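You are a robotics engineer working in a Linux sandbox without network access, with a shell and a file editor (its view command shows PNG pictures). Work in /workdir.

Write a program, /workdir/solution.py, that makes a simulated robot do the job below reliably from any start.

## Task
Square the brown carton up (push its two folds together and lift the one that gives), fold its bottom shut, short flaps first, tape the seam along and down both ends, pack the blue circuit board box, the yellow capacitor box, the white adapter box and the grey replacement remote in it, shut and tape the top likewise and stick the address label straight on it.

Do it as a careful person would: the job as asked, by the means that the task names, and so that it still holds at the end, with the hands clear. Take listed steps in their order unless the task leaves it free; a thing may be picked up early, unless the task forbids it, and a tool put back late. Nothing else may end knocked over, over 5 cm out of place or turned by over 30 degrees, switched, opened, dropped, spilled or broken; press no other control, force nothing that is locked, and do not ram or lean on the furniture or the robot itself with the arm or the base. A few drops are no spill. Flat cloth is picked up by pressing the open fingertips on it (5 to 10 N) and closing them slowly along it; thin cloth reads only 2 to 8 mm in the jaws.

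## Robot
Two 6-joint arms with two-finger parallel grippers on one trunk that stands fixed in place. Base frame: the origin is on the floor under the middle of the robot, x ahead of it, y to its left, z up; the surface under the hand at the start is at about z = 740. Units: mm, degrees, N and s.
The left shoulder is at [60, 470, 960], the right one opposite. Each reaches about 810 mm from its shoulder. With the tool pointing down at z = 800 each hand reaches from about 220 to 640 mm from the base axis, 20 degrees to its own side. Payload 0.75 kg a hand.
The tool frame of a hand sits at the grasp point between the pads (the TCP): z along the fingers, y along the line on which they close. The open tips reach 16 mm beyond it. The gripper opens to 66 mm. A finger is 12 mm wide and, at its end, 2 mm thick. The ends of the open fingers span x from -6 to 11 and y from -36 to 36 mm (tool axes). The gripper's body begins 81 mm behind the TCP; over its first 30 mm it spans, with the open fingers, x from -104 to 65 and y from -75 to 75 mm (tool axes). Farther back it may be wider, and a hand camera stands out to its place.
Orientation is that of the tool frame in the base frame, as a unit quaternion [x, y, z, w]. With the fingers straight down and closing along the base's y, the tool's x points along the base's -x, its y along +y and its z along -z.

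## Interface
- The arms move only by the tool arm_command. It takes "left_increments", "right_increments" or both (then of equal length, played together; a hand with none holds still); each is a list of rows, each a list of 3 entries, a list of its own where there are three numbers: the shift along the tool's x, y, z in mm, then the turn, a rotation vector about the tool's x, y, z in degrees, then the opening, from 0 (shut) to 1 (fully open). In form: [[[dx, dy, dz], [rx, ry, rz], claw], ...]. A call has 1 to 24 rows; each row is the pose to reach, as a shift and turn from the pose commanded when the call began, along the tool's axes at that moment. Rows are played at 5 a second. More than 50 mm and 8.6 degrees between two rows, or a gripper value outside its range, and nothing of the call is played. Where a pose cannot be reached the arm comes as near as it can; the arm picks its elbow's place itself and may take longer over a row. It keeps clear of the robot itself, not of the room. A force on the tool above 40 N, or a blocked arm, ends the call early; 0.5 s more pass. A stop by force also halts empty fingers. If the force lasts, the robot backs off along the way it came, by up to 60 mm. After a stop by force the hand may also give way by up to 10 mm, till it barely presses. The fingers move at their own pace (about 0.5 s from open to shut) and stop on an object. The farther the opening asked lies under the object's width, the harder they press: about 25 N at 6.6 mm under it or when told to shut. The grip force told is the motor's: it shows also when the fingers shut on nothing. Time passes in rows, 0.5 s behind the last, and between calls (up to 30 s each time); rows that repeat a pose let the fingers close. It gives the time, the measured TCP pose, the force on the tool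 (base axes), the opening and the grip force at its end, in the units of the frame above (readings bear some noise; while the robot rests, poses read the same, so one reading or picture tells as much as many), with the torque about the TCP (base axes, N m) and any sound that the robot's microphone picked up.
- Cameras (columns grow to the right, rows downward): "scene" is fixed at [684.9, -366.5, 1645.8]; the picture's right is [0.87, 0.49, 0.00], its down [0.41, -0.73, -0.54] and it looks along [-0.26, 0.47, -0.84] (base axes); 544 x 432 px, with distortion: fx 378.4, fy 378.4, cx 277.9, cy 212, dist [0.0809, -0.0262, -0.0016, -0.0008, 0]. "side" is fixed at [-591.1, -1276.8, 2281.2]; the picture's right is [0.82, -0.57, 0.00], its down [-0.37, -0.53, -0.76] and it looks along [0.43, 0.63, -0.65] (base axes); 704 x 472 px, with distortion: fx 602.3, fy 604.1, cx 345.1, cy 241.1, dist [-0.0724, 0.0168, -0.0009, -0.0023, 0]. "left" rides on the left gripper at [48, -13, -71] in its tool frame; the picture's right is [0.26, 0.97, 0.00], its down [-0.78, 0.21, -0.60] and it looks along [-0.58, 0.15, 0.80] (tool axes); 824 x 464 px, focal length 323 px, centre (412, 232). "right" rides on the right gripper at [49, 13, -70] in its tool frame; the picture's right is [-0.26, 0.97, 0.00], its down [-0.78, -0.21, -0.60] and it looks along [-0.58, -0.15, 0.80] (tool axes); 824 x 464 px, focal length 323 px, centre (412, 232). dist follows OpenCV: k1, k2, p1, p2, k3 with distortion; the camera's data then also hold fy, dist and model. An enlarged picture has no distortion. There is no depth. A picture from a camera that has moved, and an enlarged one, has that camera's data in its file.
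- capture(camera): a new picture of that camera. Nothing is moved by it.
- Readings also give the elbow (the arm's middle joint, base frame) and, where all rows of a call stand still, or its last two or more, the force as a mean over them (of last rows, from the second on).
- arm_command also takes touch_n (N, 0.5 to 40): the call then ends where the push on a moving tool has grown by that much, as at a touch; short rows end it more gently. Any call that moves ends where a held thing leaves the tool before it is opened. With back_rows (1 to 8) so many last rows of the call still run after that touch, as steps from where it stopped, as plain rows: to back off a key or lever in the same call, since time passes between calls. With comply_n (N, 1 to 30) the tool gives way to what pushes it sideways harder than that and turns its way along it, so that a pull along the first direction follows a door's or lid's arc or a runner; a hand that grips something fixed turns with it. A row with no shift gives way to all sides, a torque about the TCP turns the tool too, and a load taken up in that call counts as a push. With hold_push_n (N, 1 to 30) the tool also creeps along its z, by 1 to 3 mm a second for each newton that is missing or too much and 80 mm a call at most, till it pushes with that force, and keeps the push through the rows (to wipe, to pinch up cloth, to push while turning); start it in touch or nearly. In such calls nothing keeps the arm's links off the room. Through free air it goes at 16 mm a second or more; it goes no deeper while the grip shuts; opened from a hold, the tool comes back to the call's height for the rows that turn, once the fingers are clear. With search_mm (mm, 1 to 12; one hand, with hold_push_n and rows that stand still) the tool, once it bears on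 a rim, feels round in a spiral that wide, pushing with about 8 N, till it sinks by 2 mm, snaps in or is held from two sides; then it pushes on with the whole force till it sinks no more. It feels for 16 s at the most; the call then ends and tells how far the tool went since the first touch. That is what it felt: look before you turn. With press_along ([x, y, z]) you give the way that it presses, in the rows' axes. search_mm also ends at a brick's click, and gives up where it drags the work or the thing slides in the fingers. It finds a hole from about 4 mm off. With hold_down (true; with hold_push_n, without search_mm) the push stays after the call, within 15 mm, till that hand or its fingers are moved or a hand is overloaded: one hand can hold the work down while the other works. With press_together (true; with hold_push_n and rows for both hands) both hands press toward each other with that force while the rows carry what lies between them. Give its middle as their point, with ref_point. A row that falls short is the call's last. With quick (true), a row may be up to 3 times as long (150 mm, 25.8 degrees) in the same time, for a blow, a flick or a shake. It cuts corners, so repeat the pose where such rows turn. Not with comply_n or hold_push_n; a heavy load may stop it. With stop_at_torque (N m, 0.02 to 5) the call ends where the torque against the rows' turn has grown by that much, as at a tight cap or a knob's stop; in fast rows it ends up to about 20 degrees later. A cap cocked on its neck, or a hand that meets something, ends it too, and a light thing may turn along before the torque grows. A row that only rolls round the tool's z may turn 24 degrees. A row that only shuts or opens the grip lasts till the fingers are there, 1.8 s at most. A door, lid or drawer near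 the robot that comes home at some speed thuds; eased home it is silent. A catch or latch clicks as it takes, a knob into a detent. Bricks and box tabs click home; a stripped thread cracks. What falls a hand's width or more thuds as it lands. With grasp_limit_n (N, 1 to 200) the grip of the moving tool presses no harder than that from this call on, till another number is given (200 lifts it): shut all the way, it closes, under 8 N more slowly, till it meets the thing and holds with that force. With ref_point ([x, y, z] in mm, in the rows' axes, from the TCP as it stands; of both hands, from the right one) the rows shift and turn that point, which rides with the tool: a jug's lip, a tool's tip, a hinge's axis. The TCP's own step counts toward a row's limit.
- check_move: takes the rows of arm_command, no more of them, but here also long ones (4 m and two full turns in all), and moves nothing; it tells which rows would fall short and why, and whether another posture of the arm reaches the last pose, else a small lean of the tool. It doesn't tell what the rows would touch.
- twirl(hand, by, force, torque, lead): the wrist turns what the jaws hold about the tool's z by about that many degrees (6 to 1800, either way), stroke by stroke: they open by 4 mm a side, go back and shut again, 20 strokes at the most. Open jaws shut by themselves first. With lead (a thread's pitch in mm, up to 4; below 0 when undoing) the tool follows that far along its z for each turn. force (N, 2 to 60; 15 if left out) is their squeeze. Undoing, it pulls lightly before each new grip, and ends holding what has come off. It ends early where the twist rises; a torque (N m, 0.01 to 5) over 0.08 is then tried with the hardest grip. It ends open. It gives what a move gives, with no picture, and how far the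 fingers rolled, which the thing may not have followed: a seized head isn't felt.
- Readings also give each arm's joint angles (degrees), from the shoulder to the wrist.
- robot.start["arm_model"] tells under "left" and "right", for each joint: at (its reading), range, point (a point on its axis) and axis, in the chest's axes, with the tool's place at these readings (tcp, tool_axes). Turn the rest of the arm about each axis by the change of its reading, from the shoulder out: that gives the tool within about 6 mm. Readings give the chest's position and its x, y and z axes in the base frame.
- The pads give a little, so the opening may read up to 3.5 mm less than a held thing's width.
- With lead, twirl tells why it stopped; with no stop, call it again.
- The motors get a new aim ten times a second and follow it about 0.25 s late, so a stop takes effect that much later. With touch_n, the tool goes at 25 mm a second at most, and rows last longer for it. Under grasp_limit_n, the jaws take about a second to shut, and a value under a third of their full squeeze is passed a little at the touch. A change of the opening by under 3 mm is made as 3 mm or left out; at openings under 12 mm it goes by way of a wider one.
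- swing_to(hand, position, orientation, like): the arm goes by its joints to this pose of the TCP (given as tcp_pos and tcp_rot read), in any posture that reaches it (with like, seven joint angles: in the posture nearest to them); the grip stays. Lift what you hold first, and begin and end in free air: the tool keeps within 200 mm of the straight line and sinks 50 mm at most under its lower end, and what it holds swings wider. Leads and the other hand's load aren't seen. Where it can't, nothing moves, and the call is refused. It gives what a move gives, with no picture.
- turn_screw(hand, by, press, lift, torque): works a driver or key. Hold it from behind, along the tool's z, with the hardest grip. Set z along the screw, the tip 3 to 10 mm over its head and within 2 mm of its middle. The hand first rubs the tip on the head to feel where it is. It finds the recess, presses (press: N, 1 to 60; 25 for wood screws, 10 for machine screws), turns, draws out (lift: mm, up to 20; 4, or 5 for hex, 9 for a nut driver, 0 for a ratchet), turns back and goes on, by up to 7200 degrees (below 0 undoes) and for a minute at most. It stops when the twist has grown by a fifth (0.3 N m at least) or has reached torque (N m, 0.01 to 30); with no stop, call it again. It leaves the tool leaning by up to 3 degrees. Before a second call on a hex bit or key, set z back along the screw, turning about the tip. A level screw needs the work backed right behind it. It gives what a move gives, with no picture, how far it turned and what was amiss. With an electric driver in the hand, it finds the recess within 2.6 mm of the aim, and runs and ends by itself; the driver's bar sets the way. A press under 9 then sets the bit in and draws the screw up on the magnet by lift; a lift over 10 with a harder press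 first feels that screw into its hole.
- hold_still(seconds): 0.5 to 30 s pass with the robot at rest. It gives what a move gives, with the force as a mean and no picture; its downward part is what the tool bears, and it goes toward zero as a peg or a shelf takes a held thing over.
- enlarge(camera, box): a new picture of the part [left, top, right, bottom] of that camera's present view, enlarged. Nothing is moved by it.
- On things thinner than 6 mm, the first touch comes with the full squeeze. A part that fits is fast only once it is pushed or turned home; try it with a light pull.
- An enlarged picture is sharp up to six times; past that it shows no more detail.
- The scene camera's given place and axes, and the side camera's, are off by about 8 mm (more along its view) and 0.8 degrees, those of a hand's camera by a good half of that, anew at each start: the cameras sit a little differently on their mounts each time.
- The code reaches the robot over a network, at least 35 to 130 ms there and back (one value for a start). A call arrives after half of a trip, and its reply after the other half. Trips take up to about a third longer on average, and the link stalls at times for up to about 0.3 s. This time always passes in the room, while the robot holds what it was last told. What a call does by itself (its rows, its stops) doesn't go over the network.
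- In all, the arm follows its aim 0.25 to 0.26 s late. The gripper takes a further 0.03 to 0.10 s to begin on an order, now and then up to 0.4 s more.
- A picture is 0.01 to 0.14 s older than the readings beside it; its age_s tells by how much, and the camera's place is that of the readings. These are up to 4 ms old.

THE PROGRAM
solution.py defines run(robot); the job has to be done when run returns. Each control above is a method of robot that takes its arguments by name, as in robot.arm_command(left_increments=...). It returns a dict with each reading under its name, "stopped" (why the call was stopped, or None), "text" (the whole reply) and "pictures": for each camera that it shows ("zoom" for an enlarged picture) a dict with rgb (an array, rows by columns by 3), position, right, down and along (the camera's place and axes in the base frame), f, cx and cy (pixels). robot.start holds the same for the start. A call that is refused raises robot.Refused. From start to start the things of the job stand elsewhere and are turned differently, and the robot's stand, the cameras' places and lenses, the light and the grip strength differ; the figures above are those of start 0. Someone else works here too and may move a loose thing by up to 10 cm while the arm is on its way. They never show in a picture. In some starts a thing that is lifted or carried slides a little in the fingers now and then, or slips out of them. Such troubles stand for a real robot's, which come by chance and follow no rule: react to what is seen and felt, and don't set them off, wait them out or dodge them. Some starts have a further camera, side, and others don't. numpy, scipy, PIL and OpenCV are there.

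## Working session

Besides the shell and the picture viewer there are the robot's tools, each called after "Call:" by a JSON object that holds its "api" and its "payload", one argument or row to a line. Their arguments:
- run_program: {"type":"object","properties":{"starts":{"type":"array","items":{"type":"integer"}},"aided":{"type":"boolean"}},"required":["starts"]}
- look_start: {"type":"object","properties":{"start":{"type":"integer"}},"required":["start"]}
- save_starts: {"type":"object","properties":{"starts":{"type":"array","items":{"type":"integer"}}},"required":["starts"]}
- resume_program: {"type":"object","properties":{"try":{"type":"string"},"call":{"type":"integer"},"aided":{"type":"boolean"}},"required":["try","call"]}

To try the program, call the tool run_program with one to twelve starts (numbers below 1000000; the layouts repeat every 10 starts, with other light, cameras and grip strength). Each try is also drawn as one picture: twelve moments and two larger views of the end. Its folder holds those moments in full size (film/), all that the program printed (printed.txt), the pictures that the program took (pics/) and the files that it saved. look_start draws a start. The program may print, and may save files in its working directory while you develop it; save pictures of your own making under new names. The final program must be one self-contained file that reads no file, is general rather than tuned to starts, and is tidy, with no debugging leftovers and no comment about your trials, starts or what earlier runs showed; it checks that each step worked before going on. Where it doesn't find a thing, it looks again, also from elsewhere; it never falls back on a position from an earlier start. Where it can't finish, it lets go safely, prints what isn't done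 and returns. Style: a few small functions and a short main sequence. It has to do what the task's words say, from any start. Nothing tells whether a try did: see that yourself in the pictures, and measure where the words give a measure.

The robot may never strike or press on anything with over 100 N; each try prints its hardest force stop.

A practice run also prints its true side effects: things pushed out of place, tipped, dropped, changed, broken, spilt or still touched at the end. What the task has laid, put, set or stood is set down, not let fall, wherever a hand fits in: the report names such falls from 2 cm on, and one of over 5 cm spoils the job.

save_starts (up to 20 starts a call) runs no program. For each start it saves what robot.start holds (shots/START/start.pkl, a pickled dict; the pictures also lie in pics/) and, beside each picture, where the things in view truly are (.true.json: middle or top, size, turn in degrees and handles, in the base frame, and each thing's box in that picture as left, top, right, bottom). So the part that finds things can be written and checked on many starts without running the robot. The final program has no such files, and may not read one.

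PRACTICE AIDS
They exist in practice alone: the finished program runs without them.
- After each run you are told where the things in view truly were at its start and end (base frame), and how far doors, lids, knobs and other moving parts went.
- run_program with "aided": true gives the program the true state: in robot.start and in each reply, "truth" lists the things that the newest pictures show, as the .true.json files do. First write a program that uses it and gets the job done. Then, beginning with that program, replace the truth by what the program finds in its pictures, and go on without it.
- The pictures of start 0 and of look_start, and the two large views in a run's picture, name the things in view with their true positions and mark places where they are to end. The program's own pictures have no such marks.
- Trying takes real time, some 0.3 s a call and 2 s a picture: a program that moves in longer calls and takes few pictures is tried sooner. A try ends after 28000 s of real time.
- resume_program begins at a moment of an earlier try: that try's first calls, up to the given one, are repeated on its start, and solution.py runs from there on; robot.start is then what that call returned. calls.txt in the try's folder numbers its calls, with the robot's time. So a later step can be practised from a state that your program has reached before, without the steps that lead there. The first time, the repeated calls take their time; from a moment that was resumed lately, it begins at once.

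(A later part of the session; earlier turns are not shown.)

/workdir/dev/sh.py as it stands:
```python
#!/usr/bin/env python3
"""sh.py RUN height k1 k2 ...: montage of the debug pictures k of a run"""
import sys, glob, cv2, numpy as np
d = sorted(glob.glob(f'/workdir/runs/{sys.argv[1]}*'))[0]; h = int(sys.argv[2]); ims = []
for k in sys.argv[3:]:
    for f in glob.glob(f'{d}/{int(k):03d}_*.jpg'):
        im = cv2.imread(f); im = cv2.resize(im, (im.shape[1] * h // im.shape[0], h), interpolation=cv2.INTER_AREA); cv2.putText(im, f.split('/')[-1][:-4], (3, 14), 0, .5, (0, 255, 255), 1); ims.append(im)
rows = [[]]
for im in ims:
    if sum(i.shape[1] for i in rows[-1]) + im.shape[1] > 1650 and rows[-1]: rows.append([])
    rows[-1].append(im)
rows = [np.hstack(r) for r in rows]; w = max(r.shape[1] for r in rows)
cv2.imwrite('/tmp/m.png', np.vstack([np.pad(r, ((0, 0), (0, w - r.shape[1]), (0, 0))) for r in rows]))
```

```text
truly, parts that move: brown carton back bottom flap turns from 90 (shut) to 0 (open) degrees: 0 at the start, -2.9 to 90.4 on the way, 90 at the end; brown carton back wall turns from 90 (shut) to 0 (open) degrees: 178 at the start, 45 to 178 on the way, 92.2 at the end; brown carton left bottom flap turns from 90 (shut) to 0 (open) degrees: 0 at the start, -1 to 150.7 on the way, 89.7 at the end; brown carton front bottom flap turns from 90 (shut) to 0 (open) degrees: 0 at the start, -1.5 to 90.4 on the way, 90 at the end; brown carton left wall turns from 90 (shut) to 0 (open) degrees: 2 at the start, 2 to 135 on the way, 87.8 at the end; brown carton right top flap turns from 90 (shut) to 0 (open) degrees: -0 at the start, -69.6 to 120 on the way, 89.9 at the end; brown carton back top flap turns from 90 (shut) to 0 (open) degrees: 0 at the start,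 -93.1 to 90.7 on the way, 90 at the end; brown carton left top flap turns from 90 (shut) to 0 (open) degrees: 0 at the start, -67.6 to 122.5 on the way, 89.9 at the end

start 46: the program ran to its end; ended at 2009 s after 920 calls; force stops 0; side effects: none; picture: runs/076_start46/film.png
truly, at the start (base frame, mm): brown carton middle [522.0, 225.0, 742.0], turned -96.0 degrees; blue circuit board box middle [369.0, 466.0, 753.0], turned -83.0 degrees; brown carton inside top [478.0, 229.0, 818.0], turned -96.0 degrees; yellow capacitor box middle [471.0, 470.0, 755.0], turned -104.0 degrees; white adapter box middle [558.0, 489.0, 757.0], turned -82.0 degrees; grey replacement remote middle [599.0, -285.0, 749.0], turned -13.0 degrees; address label middle [665.0, 526.0, 815.0], turned -114.0 degrees; brown carton back bottom flap middle [419.0, 84.0, 751.0], turned to 0.0 degrees (shut 90.0, open 0.0); brown carton right bottom flap middle [420.0, 49.0, 744.0], turned to -0.0 degrees (shut 90.0, open 0.0); brown carton right wall middle [504.0, 40.0, 744.0], turned to 2.0 degrees (shut 90.0, open 0.0); brown carton back wall middle [508.0, 76.0, 751.0], turned to 178.0 degrees (shut 90.0, open 0.0); brown carton left bottom flap middle [441.0, 268.0, 748.0], turned to 0.0 degrees (shut 90.0, open 0.0); brown carton front bottom flap middle [434.0, 233.0, 742.0], turned to 0.0 degrees (shut 90.0, open 0.0); brown carton left wall middle [525.0, 260.0, 748.0], turned to 2.0 degrees (shut 90.0, open 0.0); red tape gun middle [512.0, -129.0, 769.0], turned -13.0 degrees; brown carton back top flap middle [596.0, 67.0, 751.0], turned to 0.0 degrees (shut 90.0, open 0.0)
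truly, at the end (base frame, mm): brown carton middle [454.0, 40.0, 792.0], turned 180.0 degrees; blue circuit board box middle [450.0, 117.0, 756.0], turned -90.0 degrees; brown carton inside top [455.0, 116.0, 748.0], turned 180.0 degrees; yellow capacitor box middle [518.0, 119.0, 762.0], turned -89.0 degrees; white adapter box middle [379.0, 118.0, 764.0], turned -90.0 degrees; grey replacement remote middle [445.0, 107.0, 789.0], turned 1.0 degrees; address label middle [456.0, 85.0, 845.0], turned -91.0 degrees; brown carton back top flap middle [449.0, 155.0, 843.0], turned to 90.1 degrees (shut 90.0, open 0.0); brown carton right top flap middle [378.0, 118.0, 839.0], turned to 89.9 degrees (shut 90.0, open 0.0); green polish jar middle [372.0, -538.0, 769.0], turned -90.0 degrees; brown carton back wall middle [449.0, 193.0, 792.0], turned to 92.2 degrees (shut 90.0, open 0.0); red screen brush middle [368.0, -478.0, 785.0], turned -90.0 degrees; brown carton front top flap middle [454.0, 78.0, 843.0], turned to 90.2 degrees (shut 90.0, open 0.0); brown carton left top flap middle [526.0, 115.0, 839.0], turned to 89.9 degrees (shut 90.0, open 0.0); brown carton right wall middle [340.0, 117.0, 792.0], turned to 87.8 degrees (shut 90.0, open 0.0); brown carton back bottom flap middle [449.0, 155.0, 742.0], turned to 90.0 degrees (shut 90.0, open 0.0)
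truly, parts that move: brown carton back bottom flap turns from 90 (shut) to 0 (open) degrees: 0 at the start, -2.6 to 90.4 on the way, 90 at the end; brown carton right bottom flap turns from 90 (shut) to 0 (open) degrees: -0 at the start, -0 to 152.9 on the way, 89.7 at the end; brown carton right wall turns from 90 (shut) to 0 (open) degrees: 2 at the start, 2 to 135 on the way, 87.8 at the end; brown carton back wall turns from 90 (shut) to 0 (open) degrees: 178 at the start, 45 to 178 on the way, 92.2 at the end; brown carton left bottom flap turns from 90 (shut) to 0 (open) degrees: 0 at the start, 0 to 149.1 on the way, 89.7 at the end; brown carton front bottom flap turns from 90 (shut) to 0 (open) degrees: 0 at the start, -1.5 to 90.5 on the way, 90 at the end; brown carton left wall turns from 90 (shut) to 0 (open) degrees: 2 at the start, 2 to 135 on the way, 87.8 at the end; brown carton back top flap turns from 90 (shut) to 0 (open) degrees: 0 at the start, -92.9 to 90.8 on the way, 90.1 at the end

start 47: the program ran to its end; ended at 2503 s after 1263 calls; force stops 0; side effects: none; picture: runs/076_start47/film.png
truly, at the start (base frame, mm): brown carton middle [452.0, 243.0, 742.0], turned -83.0 degrees; blue circuit board box middle [336.0, 538.0, 753.0], turned 1.0 degrees; brown carton inside top [408.0, 238.0, 818.0], turned -83.0 degrees; yellow capacitor box middle [385.0, 432.0, 755.0], turned 24.0 degrees; white adapter box middle [535.0, 427.0, 757.0], turned -117.0 degrees; grey replacement remote middle [392.0, -286.0, 749.0], turned -144.0 degrees; address label middle [645.0, 498.0, 815.0], turned -76.0 degrees; brown carton back bottom flap middle [382.0, 84.0, 751.0], turned to 0.0 degrees (shut 90.0, open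 0.0); brown carton right bottom flap middle [390.0, 50.0, 744.0], turned to -0.0 degrees (shut 90.0, open 0.0); brown carton left bottom flap middle [364.0, 268.0, 748.0], turned to 0.0 degrees (shut 90.0, open 0.0); brown carton left wall middle [448.0, 278.0, 748.0], turned to 2.0 degrees (shut 90.0, open 0.0); brown carton front bottom flap middle [364.0, 233.0, 742.0], turned to 0.0 degrees (shut 90.0, open 0.0); brown carton back wall middle [470.0, 95.0, 751.0], turned to 178.0 degrees (shut 90.0, open 0.0); brown carton right wall middle [475.0, 60.0, 744.0], turned to 2.0 degrees (shut 90.0, open 0.0); red tape gun middle [439.0, -129.0, 769.0], turned -5.0 degrees; brown carton left top flap middle [532.0, 288.0, 748.0], turned to 0.0 degrees (shut 90.0, open 0.0)
truly, at the end (base frame, mm): brown carton middle [454.0, 41.0, 792.0], turned 180.0 degrees; blue circuit board box middle [450.0, 118.0, 756.0], turned -91.0 degrees; brown carton inside top [455.0, 117.0, 748.0], turned 180.0 degrees; yellow capacitor box middle [520.0, 118.0, 762.0], turned -89.0 degrees; white adapter box middle [375.0, 122.0, 764.0], turned -92.0 degrees; grey replacement remote middle [458.0, 109.0, 789.0], turned 179.0 degrees; address label middle [454.0, 84.0, 845.0], turned -90.0 degrees; brown carton back top flap middle [448.0, 156.0, 843.0], turned to 90.1 degrees (shut 90.0, open 0.0); red screen brush middle [318.0, -478.0, 785.0], turned -90.0 degrees; brown carton right top flap middle [378.0, 119.0, 839.0], turned to 89.9 degrees (shut 90.0, open 0.0); brown carton back wall middle [449.0, 194.0, 792.0], turned to 92.6 degrees (shut 90.0, open 0.0); brown carton front top flap middle [455.0, 79.0, 843.0], turned to 90.2 degrees (shut 90.0, open 0.0); brown carton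 left top flap middle [525.0, 116.0, 839.0], turned to 89.9 degrees (shut 90.0, open 0.0); brown carton right wall middle [340.0, 118.0, 792.0], turned to 87.4 degrees (shut 90.0, open 0.0); brown carton back bottom flap middle [448.0, 156.0, 742.0], turned to 90.0 degrees (shut 90.0, open 0.0); brown carton left wall middle [563.0, 117.0, 792.0], turned to 87.4 degrees (shut 90.0, open 0.0)
truly, parts that move: brown carton back bottom flap turns from 90 (shut) to 0 (open) degrees: 0 at the start, -2.6 to 90.4 on the way, 90 at the end; brown carton right bottom flap turns from 90 (shut) to 0 (open) degrees: -0 at the start, -0 to 151.8 on the way, 89.7 at the end; brown carton left bottom flap turns from 90 (shut) to 0 (open) degrees: 0 at the start, 0 to 148 on the way, 89.7 at the end; brown carton left wall turns from 90 (shut) to 0 (open) degrees: 2 at the start, 2 to 135 on the way, 87.4 at the end; brown carton front bottom flap turns from 90 (shut) to 0 (open) degrees: 0 at the start, -1.5 to 90.4 on the way, 90 at the end; brown carton back wall turns from 90 (shut) to 0 (open) degrees: 178 at the start, 45 to 178 on the way, 92.6 at the end; brown carton right wall turns from 90 (shut) to 0 (open) degrees: 2 at the start, 2 to 135 on the way, 87.4 at the end; brown carton left top flap turns from 90 (shut) to 0 (open) degrees: 0 at the start, -68.9 to 122.5 on the way, 89.9 at the end

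start 48: the program ran to its end; ended at 1984 s after 922 calls; force stops 0; side effects: none; picture: runs/076_start48/film.png
truly, at the start (base frame, mm): brown carton middle [412.0, 220.0, 742.0], turned -91.0 degrees; blue circuit board box middle [409.0, 531.0, 753.0], turned -24.0 degrees; brown carton inside top [367.0, 221.0, 818.0], turned -91.0 degrees; yellow capacitor box middle [395.0, 392.0, 755.0], turned -31.0 degrees; white adapter box middle [513.0, 410.0, 757.0], turned -62.0 degrees; grey replacement remote middle [383.0, -254.0, 749.0], turned 172.0 degrees; address label middle [653.0, 489.0, 815.0], turned -105.0 degrees; brown carton back bottom flap middle [321.0, 71.0, 751.0], turned to 0.0 degrees (shut 90.0, open 0.0); brown carton right wall middle [410.0, 35.0, 744.0], turned to 2.0 degrees (shut 90.0, open 0.0); brown carton back wall middle [410.0, 70.0, 751.0], turned to 178.0 degrees (shut 90.0, open 0.0); brown carton right top flap middle [494.0, 34.0, 744.0], turned to -0.0 degrees (shut 90.0, open 0.0); red tape gun middle [442.0, -139.0, 769.0], turned 0.0 degrees; brown carton back top flap middle [499.0, 69.0, 751.0], turned to 0.0 degrees (shut 90.0, open 0.0); brown carton front bottom flap middle [323.0, 221.0, 742.0], turned to 0.0 degrees (shut 90.0, open 0.0); brown carton left bottom flap middle [327.0, 256.0, 748.0], turned to 0.0 degrees (shut 90.0, open 0.0); brown carton left wall middle [412.0, 255.0, 748.0], turned to 2.0 degrees (shut 90.0, open 0.0)
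truly, at the end (base frame, mm): brown carton middle [459.0, 47.0, 792.0], turned -179.0 degrees; blue circuit board box middle [454.0, 129.0, 756.0], turned -91.0 degrees; brown carton inside top [458.0, 124.0, 748.0], turned -179.0 degrees; yellow capacitor box middle [525.0, 125.0, 762.0], turned -89.0 degrees; white adapter box middle [383.0, 126.0, 764.0], turned -89.0 degrees; grey replacement remote middle [459.0, 115.0, 789.0], turned -180.0 degrees; address label middle [458.0, 94.0, 845.0], turned -90.0 degrees; brown carton back top flap middle [451.0, 162.0, 843.0], turned to 90.1 degrees (shut 90.0, open 0.0); green polish jar middle [322.0, -538.0, 769.0], turned -90.0 degrees; red screen brush middle [318.0, -478.0, 785.0], turned -90.0 degrees; brown carton right top flap middle [381.0, 124.0, 839.0], turned to 89.9 degrees (shut 90.0, open 0.0); brown carton back wall middle [451.0, 200.0, 792.0], turned to 92.5 degrees (shut 90.0, open 0.0); brown carton front top flap middle [458.0, 85.0, 843.0], turned to 90.2 degrees (shut 90.0, open 0.0); brown carton left top flap middle [529.0, 123.0, 839.0], turned to 89.9 degrees (shut 90.0, open 0.0); brown carton right wall middle [343.0, 123.0, 792.0], turned to 87.5 degrees (shut 90.0, open 0.0); brown carton back bottom flap middle [451.0, 162.0, 742.0], turned to 90.0 degrees (shut 90.0, open 0.0)
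truly, parts that move: brown carton back bottom flap turns from 90 (shut) to 0 (open) degrees: 0 at the start, -2.5 to 90.4 on the way, 90 at the end; brown carton right wall turns from 90 (shut) to 0 (open) degrees: 2 at the start, 2 to 135 on the way, 87.5 at the end; brown carton back wall turns from 90 (shut) to 0 (open) degrees: 178 at the start, 45 to 178 on the way, 92.5 at the end; brown carton right top flap turns from 90 (shut) to 0 (open) degrees: -0 at the start, -70.1 to 119.9 on the way, 89.9 at the end; brown carton back top flap turns from 90 (shut) to 0 (open) degrees: 0 at the start, -93.1 to 90.3 on the way, 90.1 at the end; brown carton front bottom flap turns from 90 (shut) to 0 (open) degrees: 0 at the start, -1.5 to 90.4 on the way, 90 at the end; brown carton left bottom flap turns from 90 (shut) to 0 (open) degrees: 0 at the start, 0 to 148.7 on the way, 89.7 at the end; brown carton left wall turns from 90 (shut) to 0 (open) degrees: 2 at the start, 2 to 135 on the way, 87.5 at the end

start 49: the program ran to its end; ended at 2061 s after 942 calls; force stops 0; side effects: none; picture: runs/076_start49/film.png
truly, at the start (base frame, mm): brown carton middle [502.0, 215.0, 742.0], turned -90.0 degrees; blue circuit board box middle [363.0, 502.0, 753.0], turned -114.0 degrees; brown carton inside top [457.0, 215.0, 818.0], turned -90.0 degrees; yellow capacitor box middle [492.0, 550.0, 755.0], turned -37.0 degrees; white adapter box middle [484.0, 421.0, 757.0], turned -75.0 degrees; grey replacement remote middle [468.0, -314.0, 749.0], turned 9.0 degrees; address label middle [672.0, 475.0, 815.0], turned -90.0 degrees; brown carton back bottom flap middle [413.0, 65.0, 751.0], turned to 0.0 degrees (shut 90.0, open 0.0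); brown carton right bottom flap middle [417.0, 30.0, 744.0], turned to -0.0 degrees (shut 90.0, open 0.0); brown carton back wall middle [502.0, 65.0, 751.0], turned to 178.0 degrees (shut 90.0, open 0.0); brown carton right wall middle [502.0, 30.0, 744.0], turned to 2.0 degrees (shut 90.0, open 0.0); brown carton front bottom flap middle [413.0, 215.0, 742.0], turned to 0.0 degrees (shut 90.0, open 0.0); brown carton left bottom flap middle [417.0, 250.0, 748.0], turned to 0.0 degrees (shut 90.0, open 0.0); brown carton left wall middle [502.0, 250.0, 748.0], turned to 2.0 degrees (shut 90.0, open 0.0); red tape gun middle [511.0, -139.0, 769.0], turned 0.0 degrees; brown carton right top flap middle [587.0, 30.0, 744.0], turned to -0.0 degrees (shut 90.0, open 0.0)
truly, at the end (base frame, mm): brown carton middle [456.0, 46.0, 792.0], turned 179.0 degrees; blue circuit board box middle [453.0, 124.0, 756.0], turned -91.0 degrees; brown carton inside top [457.0, 123.0, 748.0], turned 179.0 degrees; yellow capacitor box middle [523.0, 124.0, 762.0], turned -89.0 degrees; white adapter box middle [381.0, 128.0, 764.0], turned -92.0 degrees; grey replacement remote middle [449.0, 114.0, 789.0], turned -1.0 degrees; address label middle [457.0, 91.0, 845.0], turned -92.0 degrees; brown carton back top flap middle [452.0, 162.0, 843.0], turned to 90.1 degrees (shut 90.0, open 0.0); brown carton right top flap middle [380.0, 125.0, 839.0], turned to 89.9 degrees (shut 90.0, open 0.0); green polish jar middle [372.0, -538.0, 769.0], turned -90.0 degrees; brown carton back wall middle [452.0, 200.0, 792.0], turned to 92.4 degrees (shut 90.0, open 0.0); red screen brush middle [368.0, -478.0, 785.0], turned -90.0 degrees; brown carton front top flap middle [457.0, 84.0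, 843.0], turned to 90.2 degrees (shut 90.0, open 0.0); brown carton left top flap middle [528.0, 121.0, 839.0], turned to 89.9 degrees (shut 90.0, open 0.0); brown carton right wall middle [342.0, 124.0, 792.0], turned to 87.6 degrees (shut 90.0, open 0.0); brown carton back bottom flap middle [452.0, 162.0, 742.0], turned to 90.0 degrees (shut 90.0, open 0.0)
truly, parts that move: brown carton back bottom flap turns from 90 (shut) to 0 (open) degrees: 0 at the start, -3.1 to 90.4 on the way, 90 at the end; brown carton right bottom flap turns from 90 (shut) to 0 (open) degrees: -0 at the start, -0 to 152.7 on the way, 89.7 at the end; brown carton back wall turns from 90 (shut) to 0 (open) degrees: 178 at the start, 45 to 178 on the way, 92.4 at the end; brown carton right wall turns from 90 (shut) to 0 (open) degrees: 2 at the start, 2 to 135 on the way, 87.6 at the end; brown carton front bottom flap turns from 90 (shut) to 0 (open) degrees: 0 at the start, -1.5 to 90.4 on the way, 90 at the end; brown carton left bottom flap turns from 90 (shut) to 0 (open) degrees: 0 at the start, -0.8 to 147.4 on the way, 89.7 at the end; brown carton left wall turns from 90 (shut) to 0 (open) degrees: 2 at the start, 2 to 135 on the way, 87.6 at the end; brown carton right top flap turns from 90 (shut) to 0 (open) degrees: -0 at the start, -65.6 to 119.9 on the way, 89.9 at the end

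start 33: the program ran to its end; ended at 2008 s after 920 calls; force stops 0; side effects: none; picture: runs/076_start33/film.png
truly, at the start (base frame, mm): brown carton middle [421.0, 206.0, 742.0], turned -83.0 degrees; blue circuit board box middle [353.0, 543.0, 753.0], turned 30.0 degrees; brown carton inside top [376.0, 201.0, 818.0], turned -83.0 degrees; yellow capacitor box middle [340.0, 414.0, 755.0], turned -103.0 degrees; white adapter box middle [496.0, 416.0, 757.0], turned -49.0 degrees; grey replacement remote middle [451.0, -303.0, 749.0], turned -15.0 degrees; address label middle [614.0, 496.0, 815.0], turned -73.0 degrees; brown carton back bottom flap middle [350.0, 47.0, 751.0], turned to 0.0 degrees (shut 90.0, open 0.0); brown carton back wall middle [438.0, 58.0, 751.0], turned to 178.0 degrees (shut 90.0, open 0.0); brown carton right wall middle [442.0, 23.0, 744.0], turned to 2.0 degrees (shut 90.0, open 0.0); brown carton front bottom flap middle [332.0, 196.0, 742.0], turned to 0.0 degrees (shut 90.0, open 0.0); brown carton left bottom flap middle [332.0, 231.0, 748.0], turned to 0.0 degrees (shut 90.0, open 0.0); brown carton back top flap middle [526.0, 68.0, 751.0], turned to 0.0 degrees (shut 90.0, open 0.0); red tape gun middle [466.0, -152.0, 769.0], turned 0.0 degrees; brown carton left wall middle [417.0, 241.0, 748.0], turned to 2.0 degrees (shut 90.0, open 0.0); brown carton front top flap middle [509.0, 217.0, 742.0], turned to 0.0 degrees (shut 90.0, open 0.0)
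truly, at the end (base frame, mm): brown carton middle [449.0, 40.0, 792.0], turned 179.0 degrees; blue circuit board box middle [446.0, 122.0, 756.0], turned 90.0 degrees; brown carton inside top [450.0, 117.0, 748.0], turned 179.0 degrees; yellow capacitor box middle [517.0, 120.0, 762.0], turned -91.0 degrees; white adapter box middle [374.0, 121.0, 764.0], turned -91.0 degrees; grey replacement remote middle [443.0, 110.0, 789.0], turned -1.0 degrees; address label middle [450.0, 85.0, 845.0], turned -92.0 degrees; brown carton back top flap middle [444.0, 156.0, 843.0], turned to 90.1 degrees (shut 90.0, open 0.0); green polish jar middle [322.0, -538.0, 769.0], turned -90.0 degrees; red screen brush middle [318.0, -478.0, 785.0], turned -90.0 degrees; brown carton right top flap middle [373.0, 119.0, 839.0], turned to 89.9 degrees (shut 90.0, open 0.0); brown carton back wall middle [444.0, 194.0, 792.0], turned to 92.5 degrees (shut 90.0, open 0.0); brown carton front top flap middle [450.0, 78.0, 843.0], turned to 90.2 degrees (shut 90.0, open 0.0); brown carton left top flap middle [521.0, 115.0, 839.0], turned to 89.9 degrees (shut 90.0, open 0.0); brown carton right wall middle [335.0, 118.0, 792.0], turned to 87.5 degrees (shut 90.0, open 0.0); brown carton back bottom flap middle [444.0, 156.0, 742.0], turned to 90.0 degrees (shut 90.0, open 0.0)
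truly, parts that move: brown carton back bottom flap turns from 90 (shut) to 0 (open) degrees: 0 at the start, -2.5 to 90.4 on the way, 90 at the end; brown carton back wall turns from 90 (shut) to 0 (open) degrees: 178 at the start, 45 to 178 on the way, 92.5 at the end; brown carton right wall turns from 90 (shut) to 0 (open) degrees: 2 at the start, 2 to 135 on the way, 87.5 at the end; brown carton front bottom flap turns from 90 (shut) to 0 (open) degrees: 0 at the start, -1.5 to 90.4 on the way, 90 at the end; brown carton left bottom flap turns from 90 (shut) to 0 (open) degrees: 0 at the start, 0 to 151.9 on the way, 89.7 at the end; brown carton back top flap turns from 90 (shut) to 0 (open) degrees: 0 at the start, -94.2 to 90.3 on the way, 90.1 at the end; brown carton left wall turns from 90 (shut) to 0 (open) degrees: 2 at the start, 2 to 135 on the way, 87.5 at the end; brown carton front top flap turns from 90 (shut) to 0 (open) degrees: 0 at the start, -95 to 90.3 on the way, 90.2 at the end

start 39: the program ran to its end; ended at 2068 s after 968 calls; force stops 0; side effects: none; picture: runs/076_start39/film.png
truly, at the start (base frame, mm): brown carton middle [502.0, 215.0, 742.0], turned -90.0 degrees; blue circuit board box middle [363.0, 502.0, 753.0], turned -114.0 degrees; brown carton inside top [457.0, 215.0, 818.0], turned -90.0 degrees; yellow capacitor box middle [492.0, 550.0, 755.0], turned -37.0 degrees; white adapter box middle [484.0, 421.0, 757.0], turned -75.0 degrees; grey replacement remote middle [468.0, -314.0, 749.0], turned 9.0 degrees; address label middle [672.0, 475.0, 815.0], turned -90.0 degrees; brown carton back bottom flap middle [413.0, 65.0, 751.0], turned to 0.0 degrees (shut 90.0, open 0.0);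 brown carton right bottom flap middle [417.0, 30.0, 744.0], turned to -0.0 degrees (shut 90.0, open 0.0); brown carton back wall middle [502.0, 65.0, 751.0], turned to 178.0 degrees (shut 90.0, open 0.0); brown carton right wall middle [502.0, 30.0, 744.0], turned to 2.0 degrees (shut 90.0, open 0.0); brown carton front bottom flap middle [413.0, 215.0, 742.0], turned to 0.0 degrees (shut 90.0, open 0.0); brown carton left bottom flap middle [417.0, 250.0, 748.0], turned to 0.0 degrees (shut 90.0, open 0.0); red tape gun middle [511.0, -140.0, 769.0], turned 0.0 degrees; brown carton right top flap middle [587.0, 30.0, 744.0], turned to -0.0 degrees (shut 90.0, open 0.0); brown carton back top flap middle [591.0, 65.0, 751.0], turned to 0.0 degrees (shut 90.0, open 0.0)
truly, at the end (base frame, mm): brown carton middle [456.0, 43.0, 792.0], turned 179.0 degrees; blue circuit board box middle [453.0, 121.0, 756.0], turned -91.0 degrees; brown carton inside top [457.0, 120.0, 748.0], turned 179.0 degrees; yellow capacitor box middle [523.0, 119.0, 762.0], turned -91.0 degrees; white adapter box middle [379.0, 125.0, 764.0], turned -92.0 degrees; grey replacement remote middle [450.0, 113.0, 789.0], turned -2.0 degrees; address label middle [459.0, 87.0, 845.0], turned -92.0 degrees; brown carton back top flap middle [452.0, 158.0, 843.0], turned to 90.1 degrees (shut 90.0, open 0.0); brown carton right top flap middle [380.0, 122.0, 839.0], turned to 89.9 degrees (shut 90.0, open 0.0); green polish jar middle [372.0, -538.0, 769.0], turned -90.0 degrees; brown carton back wall middle [452.0, 197.0, 792.0], turned to 92.5 degrees (shut 90.0, open 0.0); red screen brush middle [368.0, -478.0, 785.0], turned -90.0 degrees; brown carton front top flap middle [457.0, 81.0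, 843.0], turned to 90.2 degrees (shut 90.0, open 0.0); brown carton left top flap middle [528.0, 117.0, 839.0], turned to 89.9 degrees (shut 90.0, open 0.0); brown carton right wall middle [342.0, 122.0, 792.0], turned to 87.5 degrees (shut 90.0, open 0.0); brown carton back bottom flap middle [452.0, 158.0, 742.0], turned to 90.0 degrees (shut 90.0, open 0.0)
truly, parts that move: brown carton back bottom flap turns from 90 (shut) to 0 (open) degrees: 0 at the start, -2.5 to 90.4 on the way, 90 at the end; brown carton right bottom flap turns from 90 (shut) to 0 (open) degrees: -0 at the start, -0 to 153.1 on the way, 89.7 at the end; brown carton back wall turns from 90 (shut) to 0 (open) degrees: 178 at the start, 45 to 178 on the way, 92.5 at the end; brown carton right wall turns from 90 (shut) to 0 (open) degrees: 2 at the start, 2 to 135 on the way, 87.5 at the end; brown carton front bottom flap turns from 90 (shut) to 0 (open) degrees: 0 at the start, -1.5 to 90.4 on the way, 90 at the end; brown carton left bottom flap turns from 90 (shut) to 0 (open) degrees: 0 at the start, 0 to 147.4 on the way, 89.7 at the end; brown carton right top flap turns from 90 (shut) to 0 (open) degrees: -0 at the start, -67.3 to 119.9 on the way, 89.9 at the end; brown carton back top flap turns from 90 (shut) to 0 (open) degrees: 0 at the start, -91.7 to 90.3 on the way, 90.1 at the end
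```

```bash
cd /workdir/dev; cp -r src src_076; for d in ../runs/076_*; do echo "== $d"; grep -E "^(RAISE|STOP|TROUBLE|WITHDRAW|TXT)" $d/log.txt | cut -c1-190 | head -14; done
```

```text
== ../runs/076_start33
TXT 824.7 heard: snap
TXT 1738.3 heard: snap
== ../runs/076_start39
TXT 814.3 heard: snap
TXT 1791.6 heard: snap, rip
TXT 1797.0 heard: snap
== ../runs/076_start40
TXT 829.5 heard: snap
STOP 1284.2 stopped in row 5 (left hand): the force on the tool passed its limit at 52 N (the readings are from after the stop); the commanded
RAISE stopped in row 5 (left hand): the force on the tool passed its limit at 52 N (the readings are from after the stop) ['pack', 'pick', 'reach_for', 'go', 'move']
WITHDRAW 1284.2 
STOP 1343.0 stopped in row 5 (left hand): the force on the tool passed its limit at 47 N (the readings are from after the stop); the commanded
RAISE stopped in row 5 (left hand): the force on the tool passed its limit at 47 N (the readings are from after the stop) ['pack', 'pick', 'reach_for', 'go', 'move']
WITHDRAW 1343.0 
== ../runs/076_start41
RAISE the carton is not seen lying on the table ['stand_up', 'tip_up', 'square_carton', 'see_lying', 'tries']
WITHDRAW 503.7 
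RAISE the carton is not seen lying on the table ['stand_up', 'tip_up', 'square_carton', 'see_lying', 'tries']
WITHDRAW 528.5 
RAISE the carton is not seen lying on the table ['stand_up', 'tip_up', 'square_carton', 'see_lying', 'tries']
WITHDRAW 553.5 
RAISE the carton is not seen lying on the table ['stand_up', 'tip_up', 'square_carton', 'see_lying', 'tries']
WITHDRAW 577.7 
RAISE given up ['_run_module_as_main', '_run_code']
TROUBLE at stage 5 601.6 given up
== ../runs/076_start42
TXT 813.7 heard: snap
TXT 1752.1 heard: snap
== ../runs/076_start43
TXT 956.7 heard: snap
TXT 1034.4 right hand out of reach, approached as far as the arm can: row 2 (row 2: the arm is stretched; short by 5.0 mm and 0.0 degrees)
TXT 1042.8 right hand out of reach, approached as far as the arm can: row 1 (row 1: the arm is stretched; short by 12.0 mm and 0.0 degrees)
RAISE the tape is not seen all along the seam and down both ends ['_run_module_as_main', '_run_code', 'shut_and_tape']
WITHDRAW 1047.0 
TXT 1195.8 heard: snap
RAISE the tape is not seen all along the seam and down both ends ['_run_module_as_main', '_run_code', 'shut_and_tape']
WITHDRAW 1287.1 
TXT 1447.2 heard: snap
TXT 2376.9 heard: snap
== ../runs/076_start44
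TXT 856.6 heard: snap
STOP 1319.1 stopped in row 5 (left hand): the force on the tool passed its limit at 40 N (the readings are from after the stop); the commanded
RAISE stopped in row 5 (left hand): the force on the tool passed its limit at 40 N (the readings are from after the stop) ['pick', 'reach_for', 'travel', 'go', 'move']
WITHDRAW 1319.1 
STOP 1352.6 stopped in row 9 (left hand): the force on the tool passed its limit at 54 N (the readings are from after the stop); the commanded
RAISE stopped in row 9 (left hand): the force on the tool passed its limit at 54 N (the readings are from after the stop) ['pick', 'reach_for', 'travel', 'go', 'move']
WITHDRAW 1352.6 
STOP 1384.4 stopped in row 6 (left hand): the force on the tool passed its limit at 40 N (the readings are from after the stop); the commanded
RAISE stopped in row 6 (left hand): the force on the tool passed its limit at 40 N (the readings are from after the stop) ['pick', 'reach_for', 'travel', 'go', 'move']
WITHDRAW 1384.4 
STOP 1417.9 stopped in row 9 (left hand): the force on the tool passed its limit at 49 N (the readings are from after the stop); the commanded
RAISE stopped in row 9 (left hand): the force on the tool passed its limit at 49 N (the readings are from after the stop) ['pick', 'reach_for', 'travel', 'go', 'move']
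WITHDRAW 1417.9 
RAISE given up ['_run_module_as_main', '_run_code']
== ../runs/076_start45
TXT 874.8 heard: snap
TXT 1802.1 heard: snap, rip, snap
== ../runs/076_start46
TXT 816.1 heard: snap
TXT 1723.9 heard: snap
== ../runs/076_start47
TXT 807.8 heard: snap
RAISE the white box is nowhere to be had ['_run_module_as_main', '_run_code', 'pack', 'pick', 'sightings']
WITHDRAW 1718.3 
TXT 2244.5 heard: snap
== ../runs/076_start48
TXT 800.9 heard: snap
TXT 1704.3 heard: snap
== ../runs/076_start49
TXT 859.4 heard: snap
TXT 1779.3 heard: snap, rip, snap, rip, snap, rip, snap
```

```bash
cd /workdir/dev && sed -n '/^-- 5/,$p' ../runs/076_start41/log.txt | cut -c1-210 | head -30
```

```text
-- 5 stand_up
20 452s box [446.3  63.3  -0.   92.3  45.5 -17.1  79.   78. ] q0.81 3 | c[445  36 742]y-90t0 w92
21 452s lying [450.8  37.1 740.9  87.6  90.4] q0.85 3 | c[445  36 742]y-90t0 w92
22 480s pinch l:e[-2 -3  2]F[-3  4  6]w3  c[447  36 742]y-91t0 w90
23 488s hang l:e[-8 -4 -6]F[ 7 -8  0]w3  c[ 353 -142  995]y-26t116 bb-3 w90
24 492s level l:e[-10  -6   0]F[-5  8 -1]w3  c[ 348 -140  879]y-27t94 w90
25 504s box [388.2 -78.  -25.8  91.3   1.7   0.3   1.2  -7.5] q0.77 3 | c[ 350 -146  866]y-26t90 w90
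26 504s lying [390.9 -37.9 742.   69.7 102.9] q0.54 3 | c[ 350 -146  866]y-26t90 w90
27 504s lying [391.1 -37.4 741.9  69.6 102.6] q0.54 3 | c[ 350 -146  866]y-26t90 w90
RAISE the carton is not seen lying on the table ['stand_up', 'tip_up', 'square_carton', 'see_lying', 'tries']
stand_up: the carton is not seen lying on the table
WITHDRAW 503.7 
28 504s mishap l:e[1 0 4]F[ 7 -3  2]w66  c[ 350 -146  866]y-26t90 blue c[373 432 753]y-88.0t0 yellow[481 403 755]y22.0t0 white [512 499 757]y15.0t0 grey r[ 482 -283  749]y-173.0t0 addres[688 494 815]y-123.0t0
29 528s box [388.5 -78.2 -26.2  91.5   5.3  -1.5   1.4  -1.7] q0.77 3 | c[ 350 -146  866]y-26t90 w90
30 528s lying [391.  -38.4 741.9  69.8 101.8] q0.53 3 | c[ 350 -146  866]y-26t90 w90
31 528s lying [391.6 -36.1 741.8  69.7 102.1] q0.54 3 | c[ 350 -146  866]y-26t90 w90
RAISE the carton is not seen lying on the table ['stand_up', 'tip_up', 'square_carton', 'see_lying', 'tries']
stand_up: the carton is not seen lying on the table
WITHDRAW 528.5 
32 528s mishap l:e[-1  1  4]F[0 1 3]w66  c[ 350 -146  866]y-26t90 blue c[373 432 753]y-88.0t0 yellow[481 403 755]y22.0t0 white [512 499 757]y15.0t0 grey r[ 482 -283  749]y-173.0t0 addres[688 494 815]y-123.0t0
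33 554s box [388.6 -77.6 -25.7  91.    4.   -0.6   1.8  -2.4] q0.77 3 | c[ 350 -146  866]y-26t90 w90
34 554s lying [391.5 -37.7 742.   70.1 101.5] q0.54 3 | c[ 350 -146  866]y-26t90 w90
35 554s lying [391.6 -37.5 741.9  69.6 101.5] q0.54 3 | c[ 350 -146  866]y-26t90 w90
RAISE the carton is not seen lying on the table ['stand_up', 'tip_up', 'square_carton', 'see_lying', 'tries']
stand_up: the carton is not seen lying on the table
WITHDRAW 553.5 
36 554s mishap l:e[ 0 -1  4]F[0 0 3]w66  c[ 350 -146  866]y-26t90 blue c[373 432 753]y-88.0t0 yellow[481 403 755]y22.0t0 white [512 499 757]y15.0t0 grey r[ 482 -283  749]y-173.0t0 addres[688 494 815]y-123.0t0
37 578s box [388.3 -77.8 -26.   91.3   2.4  -1.5   1.4  -5. ] q0.77 3 | c[ 350 -146  866]y-26t90 w90
38 578s lying [391.3 -37.2 741.9  69.7 102.1] q0.54 3 | c[ 350 -146  866]y-26t90 w90
39 578s lying [390.9 -38.2 741.9  69.9 102. ] q0.54 3 | c[ 350 -146  866]y-26t90 w90
```

```bash
cd /workdir/dev && ./sh.py 076_start41 360 20 25 >/dev/null; cat off2.py; for d in ../runs/07[356]_*; do echo -n "$(basename $d): "; sed -n '/^-- 5/,/^-- 6/p' $d/log.txt | grep " box " | sed -E 's/.*\[(.*)\] q([0-9.]+).*/\2/' | tr '\n' ' '; echo; done | paste - - - 
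```

```text
import glob, pickle, sys
src = ''.join(open(f).read() for f in sorted(glob.glob('/workdir/dev/src/*.py'))); exec(src)
np.set_printoptions(precision=2, suppress=True, linewidth=200)
def load(run, k):
    f = glob.glob(sorted(glob.glob(f'/workdir/runs/{run}*'))[0] + f'/{k:03d}_*.pkl')[0]; return loadf(f)
def loadf(f):
    tag, v, ws, truth = pickle.load(open(f, 'rb')); views = []
    for w in ws: x = View.__new__(View); x.__dict__.update(w); views.append(x)
    return tag, v, views, truth
def seen(*a): pass
from PIL import Image
import os
_loadf = loadf; _casts = {}
def loadf(f):
    tag, v, views, truth = _loadf(f); d = os.path.dirname(f)
    if d not in _casts:
        class P: pass
        def pics(n, k):
            out = []
            for g in sorted(glob.glob(f'{d}/pics/*_{n}.png'))[:k]: p = P(); p.rgb = np.array(Image.open(g).convert('RGB')); out.append(p)
            return colour_cast(out)
        _casts[d] = dict(scene=pics('zoom', 8), left=pics('left', 11), right=pics('right', 11))
    for w in views:
        if 'cast' not in w.picture: w.picture['cast'] = _casts[d]['scene' if w.place[2] > 1350 else 'left' if w.place[1] > -150 else 'right']
    return tag, v, views, truth
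073_start21: 0.89 0.96 	073_start23: 0.86 0.97 	073_start26: 0.88 0.95 
073_start28: 0.88 0.95 	073_start30: 0.89 0.95 	073_start31: 0.90 0.95 
073_start32: 0.87 0.96 	073_start34: 0.85 0.92 	073_start35: 0.89 0.95 
073_start37: 0.86 0.97 	075_start21: 0.82 0.96 	075_start26: 0.87 0.95 
075_start28: 0.90 0.95 	075_start31: 0.89 0.96 	075_start32: 0.88 0.96 
075_start33: 0.86 0.95 	075_start34: 0.89 0.95 	075_start35: 0.88 0.95 
075_start37: 0.86 0.96 	075_start39: 	076_start33: 0.88 0.95 
076_start39: 0.88 0.95 	076_start40: 0.87 0.95 	076_start41: 0.81 0.77 0.77 0.77 0.77 
076_start42: 0.90 0.94 	076_start43: 0.88 0.94 	076_start44: 0.88 0.94 
076_start45: 0.88 0.97 	076_start46: 0.72 0.96 	076_start47: 0.87 0.96 
076_start48: 0.87 0.96 	076_start49: 0.71 0.95 	
```

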